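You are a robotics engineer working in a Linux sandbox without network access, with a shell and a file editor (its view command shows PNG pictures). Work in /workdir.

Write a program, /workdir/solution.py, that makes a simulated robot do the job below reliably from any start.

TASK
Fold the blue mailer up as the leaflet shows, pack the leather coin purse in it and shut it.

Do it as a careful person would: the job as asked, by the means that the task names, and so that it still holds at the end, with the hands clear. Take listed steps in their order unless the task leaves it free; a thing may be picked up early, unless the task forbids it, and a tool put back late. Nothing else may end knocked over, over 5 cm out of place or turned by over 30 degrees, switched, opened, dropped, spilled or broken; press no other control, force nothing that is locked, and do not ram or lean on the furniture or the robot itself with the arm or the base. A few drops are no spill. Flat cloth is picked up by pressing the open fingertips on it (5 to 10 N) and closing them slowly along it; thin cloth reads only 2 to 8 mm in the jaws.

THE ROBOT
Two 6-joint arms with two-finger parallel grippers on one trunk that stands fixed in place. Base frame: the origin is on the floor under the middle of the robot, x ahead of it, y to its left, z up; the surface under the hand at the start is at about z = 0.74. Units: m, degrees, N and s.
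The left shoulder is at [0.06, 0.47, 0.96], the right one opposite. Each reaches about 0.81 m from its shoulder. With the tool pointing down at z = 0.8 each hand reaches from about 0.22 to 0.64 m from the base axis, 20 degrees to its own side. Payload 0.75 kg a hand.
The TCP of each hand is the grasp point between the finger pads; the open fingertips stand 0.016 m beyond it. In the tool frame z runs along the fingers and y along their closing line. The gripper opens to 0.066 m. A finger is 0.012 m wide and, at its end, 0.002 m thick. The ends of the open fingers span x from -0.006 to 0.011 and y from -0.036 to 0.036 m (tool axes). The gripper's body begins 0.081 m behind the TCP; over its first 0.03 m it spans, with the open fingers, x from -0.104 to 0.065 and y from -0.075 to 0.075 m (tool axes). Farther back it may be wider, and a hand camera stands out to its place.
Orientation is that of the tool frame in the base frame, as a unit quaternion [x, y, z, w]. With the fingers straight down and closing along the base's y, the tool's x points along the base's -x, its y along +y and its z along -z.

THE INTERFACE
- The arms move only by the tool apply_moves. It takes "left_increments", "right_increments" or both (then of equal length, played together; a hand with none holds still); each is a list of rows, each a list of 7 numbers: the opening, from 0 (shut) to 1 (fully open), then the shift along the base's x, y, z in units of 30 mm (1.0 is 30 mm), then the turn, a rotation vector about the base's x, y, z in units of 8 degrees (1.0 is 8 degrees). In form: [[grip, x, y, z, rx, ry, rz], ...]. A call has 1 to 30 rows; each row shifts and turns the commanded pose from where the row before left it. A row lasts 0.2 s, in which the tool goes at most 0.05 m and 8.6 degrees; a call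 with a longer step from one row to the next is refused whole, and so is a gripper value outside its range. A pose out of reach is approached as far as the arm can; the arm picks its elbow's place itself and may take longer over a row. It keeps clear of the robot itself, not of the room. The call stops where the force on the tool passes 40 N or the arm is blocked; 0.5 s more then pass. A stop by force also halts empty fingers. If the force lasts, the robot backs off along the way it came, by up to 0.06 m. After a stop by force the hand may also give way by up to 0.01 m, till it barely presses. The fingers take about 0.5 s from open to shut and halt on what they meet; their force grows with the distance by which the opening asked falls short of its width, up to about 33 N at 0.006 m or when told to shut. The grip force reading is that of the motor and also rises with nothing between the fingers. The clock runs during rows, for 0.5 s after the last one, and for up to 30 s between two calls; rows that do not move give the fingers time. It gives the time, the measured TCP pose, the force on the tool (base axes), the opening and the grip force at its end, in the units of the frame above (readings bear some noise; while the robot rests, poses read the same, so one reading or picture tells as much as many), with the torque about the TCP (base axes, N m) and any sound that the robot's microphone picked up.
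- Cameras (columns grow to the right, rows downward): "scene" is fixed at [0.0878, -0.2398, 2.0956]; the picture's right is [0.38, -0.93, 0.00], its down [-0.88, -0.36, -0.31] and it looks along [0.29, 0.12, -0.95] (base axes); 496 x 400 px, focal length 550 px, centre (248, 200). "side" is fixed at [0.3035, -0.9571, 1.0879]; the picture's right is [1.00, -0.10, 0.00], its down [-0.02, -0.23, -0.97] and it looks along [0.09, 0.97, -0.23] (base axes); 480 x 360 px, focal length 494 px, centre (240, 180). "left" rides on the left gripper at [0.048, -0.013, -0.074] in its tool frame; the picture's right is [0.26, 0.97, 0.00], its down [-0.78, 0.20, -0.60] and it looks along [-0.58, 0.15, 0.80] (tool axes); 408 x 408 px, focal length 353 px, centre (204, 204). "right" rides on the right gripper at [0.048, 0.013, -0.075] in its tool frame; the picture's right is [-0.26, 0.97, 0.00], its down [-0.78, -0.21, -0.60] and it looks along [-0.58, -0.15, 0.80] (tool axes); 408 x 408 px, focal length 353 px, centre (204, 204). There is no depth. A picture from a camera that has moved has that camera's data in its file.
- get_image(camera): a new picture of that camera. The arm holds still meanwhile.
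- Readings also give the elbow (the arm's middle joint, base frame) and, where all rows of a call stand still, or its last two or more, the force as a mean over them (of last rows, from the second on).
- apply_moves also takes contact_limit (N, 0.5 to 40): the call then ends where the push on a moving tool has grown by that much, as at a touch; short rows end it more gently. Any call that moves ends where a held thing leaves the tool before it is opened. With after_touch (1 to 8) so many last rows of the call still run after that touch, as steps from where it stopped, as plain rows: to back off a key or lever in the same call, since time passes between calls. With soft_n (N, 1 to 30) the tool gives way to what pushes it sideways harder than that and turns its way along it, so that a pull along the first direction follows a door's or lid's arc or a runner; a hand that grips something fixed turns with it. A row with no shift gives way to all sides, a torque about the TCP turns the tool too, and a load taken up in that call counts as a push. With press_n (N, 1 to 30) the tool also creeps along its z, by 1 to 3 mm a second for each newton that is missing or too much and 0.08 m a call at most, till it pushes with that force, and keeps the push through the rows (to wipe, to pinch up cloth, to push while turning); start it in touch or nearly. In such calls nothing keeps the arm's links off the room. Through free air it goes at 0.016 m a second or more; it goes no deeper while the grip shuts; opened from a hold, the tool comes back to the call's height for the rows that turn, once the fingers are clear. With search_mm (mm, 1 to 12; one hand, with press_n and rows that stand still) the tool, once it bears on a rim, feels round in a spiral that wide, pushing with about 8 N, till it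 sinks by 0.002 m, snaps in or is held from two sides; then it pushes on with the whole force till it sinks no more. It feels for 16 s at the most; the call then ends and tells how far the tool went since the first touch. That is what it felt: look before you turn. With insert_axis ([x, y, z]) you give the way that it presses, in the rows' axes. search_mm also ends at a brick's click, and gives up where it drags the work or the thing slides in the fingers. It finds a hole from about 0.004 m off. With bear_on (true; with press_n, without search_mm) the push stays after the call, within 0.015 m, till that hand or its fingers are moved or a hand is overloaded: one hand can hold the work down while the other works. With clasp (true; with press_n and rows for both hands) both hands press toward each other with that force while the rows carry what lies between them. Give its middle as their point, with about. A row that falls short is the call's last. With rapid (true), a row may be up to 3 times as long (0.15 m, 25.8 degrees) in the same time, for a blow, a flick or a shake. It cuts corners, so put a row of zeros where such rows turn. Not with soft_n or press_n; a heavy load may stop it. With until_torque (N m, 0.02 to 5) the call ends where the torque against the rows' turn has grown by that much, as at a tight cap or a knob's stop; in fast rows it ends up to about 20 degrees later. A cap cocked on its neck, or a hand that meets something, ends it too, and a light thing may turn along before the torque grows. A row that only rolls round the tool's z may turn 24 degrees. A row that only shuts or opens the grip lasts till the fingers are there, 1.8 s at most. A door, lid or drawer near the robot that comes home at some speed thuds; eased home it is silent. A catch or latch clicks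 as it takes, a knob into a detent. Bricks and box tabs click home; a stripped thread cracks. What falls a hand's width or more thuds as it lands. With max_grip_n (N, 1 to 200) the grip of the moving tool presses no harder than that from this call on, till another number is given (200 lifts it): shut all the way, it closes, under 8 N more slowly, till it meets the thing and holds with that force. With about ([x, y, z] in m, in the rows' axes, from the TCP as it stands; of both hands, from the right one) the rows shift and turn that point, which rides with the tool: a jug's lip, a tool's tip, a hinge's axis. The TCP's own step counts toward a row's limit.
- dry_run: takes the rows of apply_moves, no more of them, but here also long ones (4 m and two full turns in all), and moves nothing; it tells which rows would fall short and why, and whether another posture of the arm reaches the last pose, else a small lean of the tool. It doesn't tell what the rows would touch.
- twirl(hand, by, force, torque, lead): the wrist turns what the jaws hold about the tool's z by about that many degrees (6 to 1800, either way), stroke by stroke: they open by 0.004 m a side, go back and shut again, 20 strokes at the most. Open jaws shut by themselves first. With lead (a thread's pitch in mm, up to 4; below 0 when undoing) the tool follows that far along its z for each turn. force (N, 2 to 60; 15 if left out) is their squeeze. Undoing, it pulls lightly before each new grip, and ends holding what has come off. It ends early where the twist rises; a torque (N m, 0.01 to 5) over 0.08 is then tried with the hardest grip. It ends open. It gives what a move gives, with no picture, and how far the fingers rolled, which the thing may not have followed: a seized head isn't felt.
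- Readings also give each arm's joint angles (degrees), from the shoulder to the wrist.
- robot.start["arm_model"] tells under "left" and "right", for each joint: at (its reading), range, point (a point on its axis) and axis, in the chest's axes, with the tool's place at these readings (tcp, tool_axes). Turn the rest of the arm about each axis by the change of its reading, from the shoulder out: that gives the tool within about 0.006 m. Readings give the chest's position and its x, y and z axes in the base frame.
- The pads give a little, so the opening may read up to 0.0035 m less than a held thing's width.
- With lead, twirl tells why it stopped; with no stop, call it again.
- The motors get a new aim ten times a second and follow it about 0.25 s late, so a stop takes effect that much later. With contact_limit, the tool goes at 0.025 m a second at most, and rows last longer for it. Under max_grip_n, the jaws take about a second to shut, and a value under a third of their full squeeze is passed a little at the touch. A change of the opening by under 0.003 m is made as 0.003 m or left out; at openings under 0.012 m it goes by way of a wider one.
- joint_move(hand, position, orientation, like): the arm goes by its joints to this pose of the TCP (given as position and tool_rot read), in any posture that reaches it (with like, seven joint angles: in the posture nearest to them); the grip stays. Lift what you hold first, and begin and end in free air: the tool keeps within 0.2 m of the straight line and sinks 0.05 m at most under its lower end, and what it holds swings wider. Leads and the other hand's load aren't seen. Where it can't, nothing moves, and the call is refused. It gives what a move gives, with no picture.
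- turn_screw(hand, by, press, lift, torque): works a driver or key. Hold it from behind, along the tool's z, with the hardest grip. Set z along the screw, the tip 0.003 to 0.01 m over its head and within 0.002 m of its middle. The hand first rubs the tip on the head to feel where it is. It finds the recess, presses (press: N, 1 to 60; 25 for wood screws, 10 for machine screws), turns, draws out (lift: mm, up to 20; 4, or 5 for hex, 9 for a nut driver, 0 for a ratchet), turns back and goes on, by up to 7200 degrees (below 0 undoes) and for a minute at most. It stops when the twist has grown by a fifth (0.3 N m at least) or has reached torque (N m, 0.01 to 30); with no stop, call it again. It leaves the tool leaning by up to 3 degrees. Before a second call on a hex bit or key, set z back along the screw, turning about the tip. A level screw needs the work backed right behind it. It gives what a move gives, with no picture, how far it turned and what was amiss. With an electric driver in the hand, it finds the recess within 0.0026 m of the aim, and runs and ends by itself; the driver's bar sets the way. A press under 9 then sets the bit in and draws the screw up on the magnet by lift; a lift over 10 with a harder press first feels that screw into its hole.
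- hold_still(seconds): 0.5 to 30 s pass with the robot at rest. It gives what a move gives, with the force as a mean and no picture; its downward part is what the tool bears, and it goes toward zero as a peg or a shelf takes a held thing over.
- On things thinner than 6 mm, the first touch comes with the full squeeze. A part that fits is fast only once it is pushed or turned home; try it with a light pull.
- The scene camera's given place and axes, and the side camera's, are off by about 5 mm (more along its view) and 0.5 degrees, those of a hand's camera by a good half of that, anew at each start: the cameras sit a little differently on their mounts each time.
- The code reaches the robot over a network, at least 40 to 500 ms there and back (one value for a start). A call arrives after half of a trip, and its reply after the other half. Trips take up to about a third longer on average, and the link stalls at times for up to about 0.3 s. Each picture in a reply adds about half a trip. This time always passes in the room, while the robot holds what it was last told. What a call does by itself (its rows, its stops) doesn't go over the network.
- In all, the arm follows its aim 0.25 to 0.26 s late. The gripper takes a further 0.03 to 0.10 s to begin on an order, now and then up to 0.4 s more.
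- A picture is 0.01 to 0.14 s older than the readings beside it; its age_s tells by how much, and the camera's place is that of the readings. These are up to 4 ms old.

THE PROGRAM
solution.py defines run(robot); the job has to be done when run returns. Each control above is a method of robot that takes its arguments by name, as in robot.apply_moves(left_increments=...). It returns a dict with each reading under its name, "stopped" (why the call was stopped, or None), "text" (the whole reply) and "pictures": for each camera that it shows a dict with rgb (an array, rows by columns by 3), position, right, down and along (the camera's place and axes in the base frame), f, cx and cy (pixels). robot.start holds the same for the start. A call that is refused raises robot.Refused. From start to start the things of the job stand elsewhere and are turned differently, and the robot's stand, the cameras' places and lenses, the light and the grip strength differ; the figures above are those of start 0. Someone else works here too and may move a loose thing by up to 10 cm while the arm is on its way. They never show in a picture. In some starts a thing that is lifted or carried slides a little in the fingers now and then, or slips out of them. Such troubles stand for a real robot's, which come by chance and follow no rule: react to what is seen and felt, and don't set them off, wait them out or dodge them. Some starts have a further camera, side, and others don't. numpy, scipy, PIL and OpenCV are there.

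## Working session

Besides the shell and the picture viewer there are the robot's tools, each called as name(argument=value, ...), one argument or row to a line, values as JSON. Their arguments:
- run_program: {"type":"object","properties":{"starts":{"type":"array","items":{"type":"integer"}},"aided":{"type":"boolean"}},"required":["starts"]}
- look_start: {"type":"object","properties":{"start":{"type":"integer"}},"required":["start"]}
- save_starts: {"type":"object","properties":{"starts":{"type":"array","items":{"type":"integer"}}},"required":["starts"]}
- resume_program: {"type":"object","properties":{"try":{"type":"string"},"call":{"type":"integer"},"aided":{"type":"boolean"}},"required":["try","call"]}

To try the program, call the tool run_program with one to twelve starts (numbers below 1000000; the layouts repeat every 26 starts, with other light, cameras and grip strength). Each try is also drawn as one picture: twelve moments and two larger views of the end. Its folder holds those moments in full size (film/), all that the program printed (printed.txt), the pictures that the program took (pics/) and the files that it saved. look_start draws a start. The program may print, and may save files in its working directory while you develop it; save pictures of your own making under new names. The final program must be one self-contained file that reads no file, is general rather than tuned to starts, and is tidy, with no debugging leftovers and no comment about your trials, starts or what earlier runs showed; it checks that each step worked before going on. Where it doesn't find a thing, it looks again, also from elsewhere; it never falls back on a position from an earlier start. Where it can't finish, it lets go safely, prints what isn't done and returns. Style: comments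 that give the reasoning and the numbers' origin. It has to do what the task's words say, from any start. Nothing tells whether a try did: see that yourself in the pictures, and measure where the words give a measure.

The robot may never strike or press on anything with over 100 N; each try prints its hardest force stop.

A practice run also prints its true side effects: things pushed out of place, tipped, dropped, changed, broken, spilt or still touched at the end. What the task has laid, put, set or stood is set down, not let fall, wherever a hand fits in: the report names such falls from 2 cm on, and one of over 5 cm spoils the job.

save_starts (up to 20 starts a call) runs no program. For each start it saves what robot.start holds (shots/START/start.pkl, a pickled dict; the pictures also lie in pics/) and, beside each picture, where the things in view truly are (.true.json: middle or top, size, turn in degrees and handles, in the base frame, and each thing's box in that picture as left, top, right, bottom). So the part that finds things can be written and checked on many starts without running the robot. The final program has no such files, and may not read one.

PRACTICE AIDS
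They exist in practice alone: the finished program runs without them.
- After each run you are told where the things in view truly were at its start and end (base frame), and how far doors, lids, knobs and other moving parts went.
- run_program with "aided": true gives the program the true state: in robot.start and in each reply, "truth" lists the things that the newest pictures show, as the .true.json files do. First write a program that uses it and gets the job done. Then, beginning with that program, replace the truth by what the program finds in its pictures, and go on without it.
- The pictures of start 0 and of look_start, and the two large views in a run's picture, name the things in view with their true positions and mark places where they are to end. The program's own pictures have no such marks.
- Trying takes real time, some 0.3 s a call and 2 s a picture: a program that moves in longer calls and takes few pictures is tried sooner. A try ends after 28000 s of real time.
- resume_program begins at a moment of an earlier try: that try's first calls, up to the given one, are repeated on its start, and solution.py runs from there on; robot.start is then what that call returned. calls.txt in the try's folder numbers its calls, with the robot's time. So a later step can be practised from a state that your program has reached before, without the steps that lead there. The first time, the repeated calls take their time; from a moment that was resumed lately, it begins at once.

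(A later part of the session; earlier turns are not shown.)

```bash
cd /workdir; for s in 20 3 8 13; do echo "## $s"; sed -n '/===== 1/,$p' runs/057_start$s/out.txt | cut -c1-170 | head -$([ $s = 8 ] && echo 14 || echo 30); done
```

```text
## 20
78 ===== 1 the lid off the table t=141
82 slid l at [-125.8  -87.6    2.1] err [ 0.  -0.5  1.1] F [ 4. 11.  1.] w0.0  | 328 42 -90.8 
82 slid r at [184.5 -63.2   2. ] err [ 1.3 -0.5  1. ] F [-9. 10.  2.] w0.0  | 328 42 -90.8 
87 look [ 0.4  0.2 -0. ]  |  0.5s
90 hold r at [-43.  -20.9   3.5] err [-3.  -0.9  2.5] F [-7.  3. 20.] w0.0  | 328 43 -90.8 
92 look [ 0.   0.1 -0.1]  |  0.3s
96 engaged l at [-74.9 157.1   5.2] err [-1.8 -0.6  1.7] F [ 1. 13. -3.] w65.9  | 328 43 -90.8 
97 peeled l at [-73.9 135.9  77.3] err [-0.9 -1.2  0.6] F [ 4. 16. -4.] w65.9 back=22 LW=5 lid=14 | 327 42 -91.0 
102 look [ 0.3  0.3 -0.1]  | back=3 1.6s
106 engaged l at [-73.8 163.1   4.2] err [-0.7  5.4  5.3] F [-1. 15. 14.] w65.9  | 327 42 -91.0 
107 peeled l at [-72.1 136.4  73.2] err [ 0.9 -1.2  1. ] F [ 7. 16. -4.] w65.9 back=23 LW=3 lid=13 | 327 42 -91.0 
112 look [ 0.1  0.1 -0.1]  | back=5 2.0s
114 under l at [-79.5 159.6  18.8] err [-0.3  3.3  2.7] F [ 6. 20. -7.] w65.9 back=4 | 327 42 -90.9 
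115 folded l at [-79.9  43.9 130.7] err [-0.8  1.7  1.4] F [ 7. 13. -3.] w65.9 back=4 | 327 42 -91.0 
116 folded l at [-79.9  43.9 130.7] err [-0.8  1.7  1.4] F [ 7. 13. -3.] w65.9 back=4 | 327 42 -91.0 
121 look [ 0.3  0.2 -0.1]  | back=4 2.3s
123 under l at [-78.9 159.8  19.2] err [0.2 1.5 3.5] F [ 7. 21. -7.] w65.9 back=4 | 327 42 -90.9 
124 folded l at [-77.8  44.5 135.2] err [1.4 0.7 1. ] F [ 7. 12. -4.] w65.9 back=4 | 327 42 -90.9 
125 folded l at [-77.8  44.5 135.2] err [1.4 0.7 1. ] F [ 7. 12. -4.] w65.9 back=4 | 327 42 -90.9 
130 look [ 0.4  0.1 -0.1]  | back=4 2.3s
132 under l at [-80.1 159.9  18.4] err [-0.9  1.6  2.6] F [ 6. 20. -7.] w65.9 back=4 | 327 42 -90.9 
133 folded l at [-78.8  44.8 136.1] err [0.3 0.6 2. ] F [ 7. 12. -2.] w65.9 back=4 | 327 42 -90.9 
134 folded l at [-78.8  44.8 136.1] err [0.3 0.6 2. ] F [ 7. 12. -2.] w65.9 back=4 | 327 42 -90.9 
139 look [ 0.3  0.2 -0.1]  | back=4 2.3s
144 look [ 0.3  0.1 -0.1]  | back=5 0.5s
147 hold r at [-41.6 -18.1   3.5] err [-1.6  1.9  2.5] F [-3.  1. 22.] w0.0 back=5 | 325 39 -90.8 
149 look [-0.   0.1 -0.1]  | back=5 0.3s
151 under l at [-79.7 159.5  19.3] err [-0.6  1.8  3.4] F [ 7. 20. -7.] w65.9 back=4 | 325 38 -90.8 
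152 folded l at [-79.3  44.8 133.1] err [-0.1 -0.2  0.6] F [ 6. 12. -4.] w65.9 back=4 | 325 38 -90.7 
153 folded l at [-79.3  44.8 133.1] err [-0.1 -0.2  0.6] F [ 6. 12. -4.] w65.9 back=4 | 325 38 -90.7 
## 3
87 ===== 1 the lid off the table t=150
91 slid l at [-87.1 -81.1   2.8] err [ 3.5 -3.3  1.8] F [-5. -4. -2.] w0.0  | 375 76 -90.8 
91 slid r at [ 217.1 -127.3    3. ] err [ 1.5 -1.1  2. ] F [-8. 12.  0.] w0.0  | 375 76 -90.8 
96 look [-0.1  0.4 -0.1]  |  0.3s
99 hold r at [-42.1 -19.    4.6] err [-2.1  1.   3.6] F [-13.   8.  20.] w0.0  | 376 77 -91.0 
101 look [-0.1  0.3 -0.1]  |  0.3s
105 engaged l at [-75.7 158.9   4.3] err [-2.6  1.1 -0.4] F [ 3. 22. -6.] w66.0  | 375 77 -90.8 
106 peeled l at [-74.3 136.8  78.3] err [-1.2  0.4  0.6] F [ 5. 19. -4.] w66.0 back=23 LW=5 lid=14 | 375 76 -90.9 
111 look [-0.2  0.3 -0.2]  | back=3 2.1s
115 engaged l at [-74.8 162.    3.7] err [-1.6  4.3  3.4] F [-1. 15. 10.] w66.0 back=2 | 375 76 -90.9 
116 peeled l at [-72.9 137.4  74.7] err [ 0.2 -0.2  1.2] F [ 5. 19. -4.] w66.0 back=24 LW=4 lid=13 | 375 76 -91.0 
121 look [ 0.1  0.5 -0.1]  | back=6 1.6s
123 under l at [-81.1 160.4  20.6] err [-1.9  4.2  4. ] F [ 6. 26. -7.] w66.0 back=5 | 375 76 -91.0 
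124 folded l at [-79.8  42.3 129.4] err [-0.6  0.3  0.1] F [ 6. 14. -2.] w66.0 back=5 | 375 76 -91.0 
125 folded l at [-79.8  42.3 129.4] err [-0.6  0.3  0.1] F [ 6. 14. -2.] w66.0 back=5 | 375 76 -91.0 
130 look [ 0.   0.4 -0.1]  | back=5 2.3s
132 under l at [-80.2 161.1  19.2] err [-1.   3.8  3.3] F [ 6. 26. -7.] w66.0 back=4 | 375 76 -90.9 
133 folded l at [-78.7  44.  132.1] err [0.4 0.6 0.7] F [ 5. 13. -3.] w66.0 back=5 | 375 76 -90.9 
134 folded l at [-78.7  44.  132.1] err [0.4 0.6 0.7] F [ 5. 13. -3.] w66.0 back=5 | 375 76 -90.9 
139 look [-0.1  0.2 -0.1]  | back=5 2.1s
141 under l at [-79.7 161.8  18. ] err [-0.5  3.8  2.3] F [ 6. 25. -7.] w66.0 back=4 | 375 76 -90.9 
142 folded l at [-79.1  45.  133. ] err [ 0.1  1.6 -0.3] F [ 6. 15. -4.] w66.0 back=4 | 375 76 -90.9 
143 folded l at [-79.1  45.  133. ] err [ 0.1  1.6 -0.3] F [ 6. 15. -4.] w66.0 back=4 | 375 76 -90.9 
148 look [ 0.   0.4 -0.1]  | back=4 1.8s
153 look [-0.1  0.6 -0.1]  | back=5 0.6s
156 hold r at [-42.3 -18.4   4. ] err [-2.3  1.6  3. ] F [-3.  2. 22.] w0.0 back=5 | 373 73 -90.8 
158 look [ 0.   0.4 -0.1] LFE+3 | back=5 0.4s
160 under l at [-79.7 161.5  18. ] err [-0.6  3.9  2.2] F [ 7. 25. -8.] w66.0 back=4 | 373 73 -90.8 
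161 folded l at [-79.2  44.5 132.4] err [-0.   0.5 -0. ] F [ 6. 13. -4.] w66.0 back=4 | 373 73 -90.7 
162 folded l at [-79.2  44.5 132.4] err [-0.   0.5 -0. ] F [ 6. 13. -4.] w66.0 back=4 | 373 73 -90.7 
## 8
76 ===== 1 the lid off the table t=138
80 slid l at [-104.4  -71.5    1.8] err [ 1.4 -1.3  0.8] F [ 1.  9. -4.] w0.0  | 274 42 -92.1 
80 slid r at [ 38.7 205.7   1.6] err [0.7 2.2 0.6] F [20. -7. 12.] w0.0  | 274 42 -92.1 
85 look [0.1 0.4 0.1]  |  0.4s
88 TEXT ["right hand out of reach, approached as far as the arm can: row 1 (row 1: the arm would meet the robot's body; short by 0.016 m and 2.0 degrees)"]
88 MISHAP the right hand could not reach 
96 look [0.2 0.5 0.1]  |  0.4s
100 slid l at [-141.7   12.8    1.8] err [-1.4  0.5  0.8] F [12.  7. -0.] w0.0  | 274 36 -90.0 
100 slid r at [125.  -13.1   1.7] err [0.5 1.2 0.7] F [15. -5. 13.] w0.0  | 274 36 -90.0 
105 look [0.1 0.4 0.2]  |  0.5s
106 TEXT ["right hand out of reach, approached as far as the arm can: row 13 (row 13: the arm would meet the robot's body; short by 0.01 m and 1.0 degrees)"]
106 MISHAP the right hand could not reach 
114 look [0.1 0.4 0.2]  |  0.5s
115 TEXT ["right hand out of reach, approached as far as the arm can: row 14 (row 14: the arm would meet the robot's body; short by 0.009 m and 1.0 degrees)"]
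## 13
72 ===== 1 the lid off the table t=124
76 slid l at [-114.1  -74.7    1.3] err [ 1.7 -3.4  0.3] F [-6. -1. 12.] w0.0  | 351 54 -82.7 
76 slid r at [ 181.2 -170.2   -0.7] err [ 2.6 -1.8 -1.7] F [-7. 13. -2.] w0.0  | 351 54 -82.7 
81 look [ 0.7  0.2 -0.1]  |  0.5s
85 slid l at [-143.5  -23.7    1.4] err [0.5 1.5 0.4] F [-11.  -2.  13.] w0.0  | 331 41 -88.7 
85 slid r at [165.6 -65.    2. ] err [ 2.  -1.4  1. ] F [-8. 11.  0.] w0.0  | 331 41 -88.7 
90 look [ 0.6  0.1 -0.1]  |  0.4s
93 hold r at [-41.8 -19.2   4.2] err [-1.8  0.8  3.2] F [-4.  1. 26.] w0.0  | 331 41 -88.9 
95 look [ 0.3  0.5 -0.1]  |  0.2s
99 engaged l at [-74.7 157.5   4. ] err [-1.7 -0.2 -0.2] F [ 2. 14. -5.] w66.1  | 331 41 -88.7 
100 peeled l at [-74.8 136.4  76.7] err [-1.7 -0.2 -0.4] F [ 4. 16. -5.] w66.1 back=22 LW=5 lid=15 | 331 41 -88.7 
105 look [ 0.2  0.4 -0.2]  | back=4 1.7s
107 under l at [-79.6 160.9  16.5] err [-0.5  2.2  0.8] F [ 5. 18. -7.] w66.1 back=3 | 331 41 -88.7 
108 folded l at [-78.5  43.  135.4] err [ 0.6 -0.2  0.3] F [ 7. 11. -4.] w65.9 back=3 | 331 41 -88.7 
109 folded l at [-78.5  43.  135.4] err [ 0.6 -0.2  0.3] F [ 7. 11. -4.] w65.9 back=3 | 331 41 -88.7 
114 look [ 0.1  0.2 -0.2]  | back=3 1.9s
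118 engaged l at [-73.6 160.    2.8] err [-0.5  2.3  0.3] F [ 2. 16. 10.] w66.1 back=2 | 331 41 -88.7 
119 peeled l at [-73.4 136.5  74.6] err [-0.4 -1.1 -1.2] F [ 4. 14. -5.] w66.1 back=24 LW=4 lid=14 | 331 41 -88.7 
124 look [ 0.2  0.4 -0.1] LW-3 | back=5 2.0s
126 under l at [-80.  160.6  17.8] err [-0.9  3.4  1.9] F [ 6. 18. -6.] w66.1 back=4 | 331 41 -88.7 
127 folded l at [-79.5  45.1 130.4] err [-0.3  0.3 -1. ] F [ 7. 12. -4.] w65.9 back=4 | 331 41 -88.7 
128 folded l at [-79.5  45.1 130.4] err [-0.3  0.3 -1. ] F [ 7. 12. -4.] w65.9 back=4 | 331 41 -88.7 
133 look [ 0.2  0.3 -0.1] LW-3 | back=4 1.9s
135 under l at [-79.4 160.4  18.5] err [-0.3  2.1  2.8] F [ 6. 19. -7.] w66.1 back=4 | 331 41 -88.7 
136 folded l at [-78.6  44.9 133.6] err [ 0.5 -0.3 -0.4] F [ 6. 10. -3.] w65.9 back=4 | 331 41 -88.7 
137 folded l at [-78.6  44.9 133.6] err [ 0.5 -0.3 -0.4] F [ 6. 10. -3.] w65.9 back=4 | 331 41 -88.7 
142 look [ 0.1  0.5 -0.1] LW-3 | back=4 1.8s
147 look [ 0.6  0.2 -0.2]  | back=4 0.5s
150 hold r at [-42.1 -20.1   4. ] err [-2.1 -0.1  3. ] F [ 1. -2. 28.] w0.0 back=5 | 330 40 -88.6 
152 look [ 0.2  0.4 -0.2]  | back=5 0.4s
```

```bash
cd /workdir && for r in runs/03[4-9]_start20; do echo $r $(grep -c . $r/out.txt) $(head -1 $r/out.txt | cut -c1-20); done; r=$(grep -l "===== back" runs/0[34]*/out.txt | tail -1); echo $r; head -24 $r | cut -c1-170; diff <(sed -n '/def fold/,/def on_lid/p' $(dirname $r)/solution.py) <(sed -n '/def fold/,/def on_lid/p' src/e_steps.py); grep -n "folded\|under\|look" runs/057_start20/out.txt | sed -n '40,75p' | cut -c1-150
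```

```text
runs/034_start20 12 22 hold r at [-1.2
runs/035_start20 19 22 hold r at [-1.7
runs/036_start20 33 22 hold r at [-41.5
runs/037_start20 34 22 hold r at [-42.1
runs/038_start20 96 22 hold r at [-42.5
runs/039_start20 49 21 hold r at [-41.9
runs/039_start20/out.txt
21 hold r at [-41.9 -19.5   3.6] err [-1.9  0.5  2.6] F [-3.  4. 25.] w0  | 351 11 -92.3 
25 engaged l at [-76.1 158.4   6.1] err [-3.   0.6 -0.1] F [ 3. 16. -5.] w66  | 351 11 -92.1 
26 peeled l at [-75.2 136.5  79.4] err [-2.1  0.1  0.3] F [ 6. 18. -3.] w66 back=22 LW=4 lid=14 | 351 11 -92.2 
28 rest  back=4 | 351 11 -92.2 
33 under l at [-80.8 164.2  22.7] err [-1.6  5.8  7. ] F [12. 28. -6.] w66 back=6 | 350 11 -92.2 
34 folded l at [-79.9  41.8 135.9] err [-0.7 -0.9  1.2] F [ 7. 13. -3.] w66 back=4 | 350 11 -92.2 
35 folded l at [-79.9  41.8 135.9] err [-0.7 -0.9  1.2] F [ 7. 13. -3.] w66 back=4 | 350 11 -92.2 
37 rest  back=4 | 350 11 -92.2 
41 engaged l at [-74.5 162.1   5.4] err [-1.4  4.4  5.8] F [ 0. 13. 10.] w66 back=2 | 351 11 -92.2 
42 peeled l at [-73.3 138.1  74.1] err [-0.2  0.4  1.2] F [ 7. 18. -4.] w66 back=23 LW=3 lid=13 | 350 11 -92.2 
44 rest  back=6 | 350 11 -92.2 
49 under l at [-79.1 163.5  25.4] err [0.1 7.3 8.7] F [10. 27. -6.] w66 back=7 | 350 11 -92.2 
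50 folded l at [-79.6  45.8 131.1] err [-0.5  4.6  1.8] F [ 8. 13. -3.] w66 back=72 lid=11 | 350 11 -92.2 
51 folded l at [-79.6  45.8 131.1] err [-0.5  4.6  1.8] F [ 8. 13. -3.] w66 back=73 lid=10 | 350 11 -92.0 
53 rest  back=35 | 350 11 -92.1 
57 hold r at [118.1  -3.9   4.9] err [-0.9  4.1  3.9] F [ 1. -2. 31.] w0 back=34 | 348 7 -91.9 
62 under l at [-69.4 178.4  63.9] err [-1.2  3.4  7.5] F [13. 29. -6.] w0 back=35 | 348 7 -91.9 
64 folded l at [-66.4 -41.7  65.4] err [1.8 2.  2.9] F [0. 3. 6.] w0 back=35? LBE=-4 lid=13 RBE=-4 | 348 7 -91.9 
65 folded l at [-66.4 -41.7  65.4] err [1.8 2.  2.9] F [0. 3. 6.] w0 back=35? LBE=-9 lid=12 RBE=-9 | 348 7 -91.9 
71 ===== back back=84? box 347.0 5.7 -92.1
75 slid l at [-152.2   32.8    3.1] err [-1.6  0.2  2.1] F [ -5. -10.  16.] w0 back=81 | 395 1 -91.0 
75 slid r at [159.7  44.2   1.9] err [0.5 0.5 0.9] F [  7. -14.  13.] w0 back=81 | 395 1 -91.0 
78 ===== slid back=81? box 395.2 1.3 -90.9
83 hold r at [ 15.  -76.    2.3] err [-3.  -0.   1.3] F [ 2. -3. 22.] w0 back=81 | 396 3 -91.0 
17,20c17,24
<         first, R = stop(rest, 7)[:2]
<         self.go(**{hand: (first - (overlap + 20) * R[:, 2], R, gap)})
<         rig.settle(**{hand: [(first - overlap * R[:, 2],)]})
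<         rig.move(step=5, **{hand: [(first,), stop(rest)]})
---
>         # One straight approach, 5 mm clear of the edge, lets no joint turn back just before the touch.
>         under, R = stop(rest)[:2]
>         beside = m.at(*edge, -1, panel) - 5 * inward - self.scoop(inward, lean_to, lean, 20, gap)[1]
>         if not gap:
>             under, beside = stop(rest, 6)[0], stop(rest, 6)[0] + overlap * UP
>         self.loose |= {hinge, panel, *bends}
>         self.go(**{hand: (beside + 15 * unit(beside - under), R, gap)})
>         rig.move(step=5, **{hand: [(under,)]})
27c31
<         back = max(rest, 0.62 * (top - 13))
---
>         back = max(rest, rest_angle(top))
31,51c35
< 
<     def touching(self, panel, folds, tip, away, R, gap=0.0):
<         """The place nearest to tip, seen from the direction away, at which the fingers touch the panel."""
<         # The fingers are a pyramid: 10 by 4 mm at their tips, with these slopes.
<         faces = np.array([(0, 0, 1), (0, 0, -1), (1, 0, 0.22), (-1, 0, 0.42), (0, 1, 0.47), (0, -1, 0.47)])
<         reach = np.array([0, 66, 5, 5, gap / 2 + 2, gap / 2 + 2])
<         frame, origin = self.m.frame(panel, folds)
<         card = rim(panel, 1.5) @ frame.T + origin - frame[:, 2]
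<         rate = faces @ R.T @ away
<         rate = np.where(np.abs(rate) < 1e-6, 1e-6, rate)
<         cross = ((card - tip) @ R @ faces.T - reach) / rate
<         enter, leave = cross[:, rate > 0].max(1), cross[:, rate < 0].min(1)
<         shifts = list(leave[enter < leave])
<         outline = np.array(PANELS[panel][3], np.float32)
<         for x in (-5, 5):
<             for y in (-gap / 2 - 2, gap / 2 + 2):
<                 corner, step = frame.T @ (tip + R @ (x, y, 0) - origin), frame.T @ away
<                 shift = (-1 - corner[2]) / min(step[2], -1e-6)
<                 if cv2.pointPolygonTest(outline, tuple(map(float, (corner + shift * step)[:2])), False) >= 0:
<                     shifts.append(shift)
<         return tip + max(shifts, default=0.0) * away
---
>         m.fold[hinge] = back
53a38,85
>         def folded(least, *hinges):
>             return lambda: all(self.m.fold[hinge] >= least for hinge in hinges)
>         def locked(hand):
>             return lambda: self.clicked[hand] and self.m.fold[hand + " outer"] > 82
>         near, middle, front, far = self.places
>         return [
>             ("the purse out of the way", lambda: self.find_purse()[1] < -300, self.park_purse, None),
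>             ("the lid off the table", lambda: self.m.fold["back"] + self.m.fold["lid"] > 25, self.lift_lid, near),
>             ("the back wall up", folded(72, "back"), self.back_wall, middle),
>             ("the front wall creased", folded(9, "front"), self.crease_front, front),
>             ("the front wall half up", folded(28, "front"), self.lift_front, front),
>             ("the front wall up", folded(72, "front"), self.front_wall, front),
>             *[(f"the {h} ears in", folded(76, h + " front ear", h + " back ear"), partial(self.ears, h), far) for h in HANDS],
>             *[(f"the {h} wall rolled and locked", locked(h), partial(self.side_wall, h), far) for h in HANDS],
>             ("the tuck flap folded", folded(58, "tuck"), self.crease_tuck, far),
>             *[(f"the {h} wing folded", folded(83, h + " wing"), partial(self.wing, h), far) for h in HANDS[::-1]],
>             ("the lid wide open", lambda: self.m.fold["back"] + self.m.fold["lid"] < 68, self.open_lid, far),
>             ("the purse packed", self.packed, self.pack, far),
>             ("the lid shut", folded(85, "lid"), self.shut, far),
>         ]
> 
>     def prepare(self):
>         self.survey()
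>         # The table is known to reach as near as the blank lay. The flat blank has to be near for the left
>         # hand to get behind its wing, short of the leaflet; the box farther off, clear of the robot's plate.
>         edge = self.m.cloud()[:, 0].min()
>         def leaflet(y, width):
>             return self.leaflet[np.abs(self.leaflet[:, 1] - y) < width, 0].min(initial=np.inf)
>         x = max(min(320, leaflet(40, 75) - 253), edge + 35)
>         y = 40 + max(0, x - 330)
>         self.places = (x, y), (max(x, 285), y), (max(400, edge + 85), 0), (max(min(400, leaflet(0, 240) - 145), edge + 85), 0)
>         self.clicked = dict.fromkeys(HANDS, False)
> 
>     def achieve(self, name, done, action, place):
>         for attempt in range(4):
>             if done():
>                 return
>             try:
>                 if place:
>                     self.bring(*place)
>                 action()
>             except (Failed, self.rig.robot.Refused) as mishap:
>                 print(f"While getting {name}: {mishap}")
>                 self.note("MISHAP %s" % mishap)
>                 self.back_off()
>             self.look()
>         if not done():
>             raise Failed(f"four attempts did not get {name}")
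64:194 look [ 0.3  0.2 -0.2]  | back=4 1.9s
65:199 look [ 0.5 -0.  -0.1]  | back=5 0.5s
67:204 look [ 0.2  0.2 -0.1]  | back=5 0.4s
68:206 under l at [-78.6 159.9  18.2] err [0.5 2.3 2.4] F [ 7. 20. -8.] w65.9 back=4 | 322 34 -90.5 
69:207 folded l at [-78.5  45.3 133.9] err [0.6 0.4 1.5] F [ 6. 12. -4.] w65.9 back=4 | 322 34 -90.5 
70:208 folded l at [-78.5  45.3 133.9] err [0.6 0.4 1.5] F [ 6. 12. -4.] w65.9 back=4 | 322 34 -90.5 
71:213 look [ 0.   0.3 -0.1]  | back=4 1.9s
72:215 under l at [-79.1 161.4  18.2] err [0.1 2.9 2.5] F [ 6. 19. -7.] w65.9 back=4 | 322 34 -90.5 
73:216 folded l at [-79.1  46.1 136.1] err [0.1 1.7 1.7] F [ 7. 11. -3.] w65.9 back=4 | 322 34 -90.5 
74:217 folded l at [-79.1  46.1 136.1] err [0.1 1.7 1.7] F [ 7. 11. -3.] w65.9 back=4 | 322 34 -90.5 
75:222 look [ 0.2  0.3 -0.1]  | back=4 2.5s
76:224 under l at [-80.4 159.4  19. ] err [-1.3  1.2  3.3] F [ 7. 19. -6.] w65.9 back=4 | 322 34 -90.5 
77:225 folded l at [-78.4  45.7 134.8] err [0.7 0.9 1. ] F [ 8. 12. -4.] w65.9 back=5 | 322 34 -90.5 
78:226 folded l at [-78.4  45.7 134.8] err [0.7 0.9 1. ] F [ 8. 12. -4.] w65.9 back=5 | 322 34 -90.5 
79:231 look [ 0.1  0.3 -0.1]  | back=5 1.7s
80:233 under l at [-79.  160.1  18.8] err [0.1 2.5 3. ] F [ 7. 19. -7.] w65.9 back=4 | 322 34 -90.6 
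81:234 folded l at [-77.9  45.8 133.6] err [1.3 1.  1.4] F [ 7. 12. -4.] w65.9 back=4 | 322 34 -90.5 
82:235 folded l at [-77.9  45.8 133.6] err [1.3 1.  1.4] F [ 7. 12. -4.] w65.9 back=4 | 322 34 -90.5 
83:240 look [ 0.1  0.2 -0.1]  | back=4 1.9s
84:242 under l at [-77.9 161.1  16.9] err [1.2 2.8 1.2] F [ 6. 18. -6.] w65.9 back=3 | 322 34 -90.6 
85:243 folded l at [-78.2  45.8 134.7] err [0.9 0.6 0.8] F [ 7. 12. -4.] w65.9 back=4 | 322 34 -90.5 
86:244 folded l at [-78.2  45.8 134.7] err [0.9 0.6 0.8] F [ 7. 12. -4.] w65.9 back=4 | 322 34 -90.5 
87:249 look [ 0.4  0.3 -0. ]  | back=4 2.6s
88:254 look [ 0.5  0.2 -0.1]  | back=4 0.5s
90:259 look [ 0.3  0.2 -0.1]  | back=5 0.4s
91:261 under l at [-79.6 160.6  18.4] err [-0.5  2.7  2.6] F [ 6. 16. -7.] w65.9 back=4 | 321 33 -90.4 
92:262 folded l at [-78.7  46.3 132.9] err [ 0.5  1.  -0.3] F [ 7. 11. -4.] w65.9 back=5 | 321 33 -90.4 
93:263 folded l at [-78.7  46.3 132.9] err [ 0.5  1.  -0.3] F [ 7. 11. -4.] w65.9 back=5 | 321 33 -90.4 
94:268 look [ 0.4  0.1 -0.1]  | back=5 1.7s
95:270 under l at [-79.8 159.3  18.6] err [-0.7  1.6  2.8] F [ 7. 20. -7.] w65.9 back=4 | 321 32 -90.4 
96:271 folded l at [-77.7  47.1 134.3] err [1.4 1.8 1.8] F [ 7. 12. -4.] w65.9 back=4 | 321 32 -90.3 
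97:272 folded l at [-77.7  47.1 134.3] err [1.4 1.8 1.8] F [ 7. 12. -4.] w65.9 back=4 | 321 32 -90.3 
98:277 look [ 0.3  0.3 -0.1]  | back=4 1.8s
99:279 under l at [-78.9 161.2  17.1] err [0.2 2.7 1.4] F [ 6. 19. -7.] w65.9 back=3 | 321 32 -90.4 
100:280 folded l at [-79.5  45.2 136.2] err [-0.4  0.5  1.7] F [ 6. 12. -3.] w65.9 back=4 | 321 32 -90.4 
101:281 folded l at [-79.5  45.2 136.2] err [-0.4  0.5  1.7] F [ 6. 12. -3.] w65.9 back=4 | 321 32 -90.4 
```

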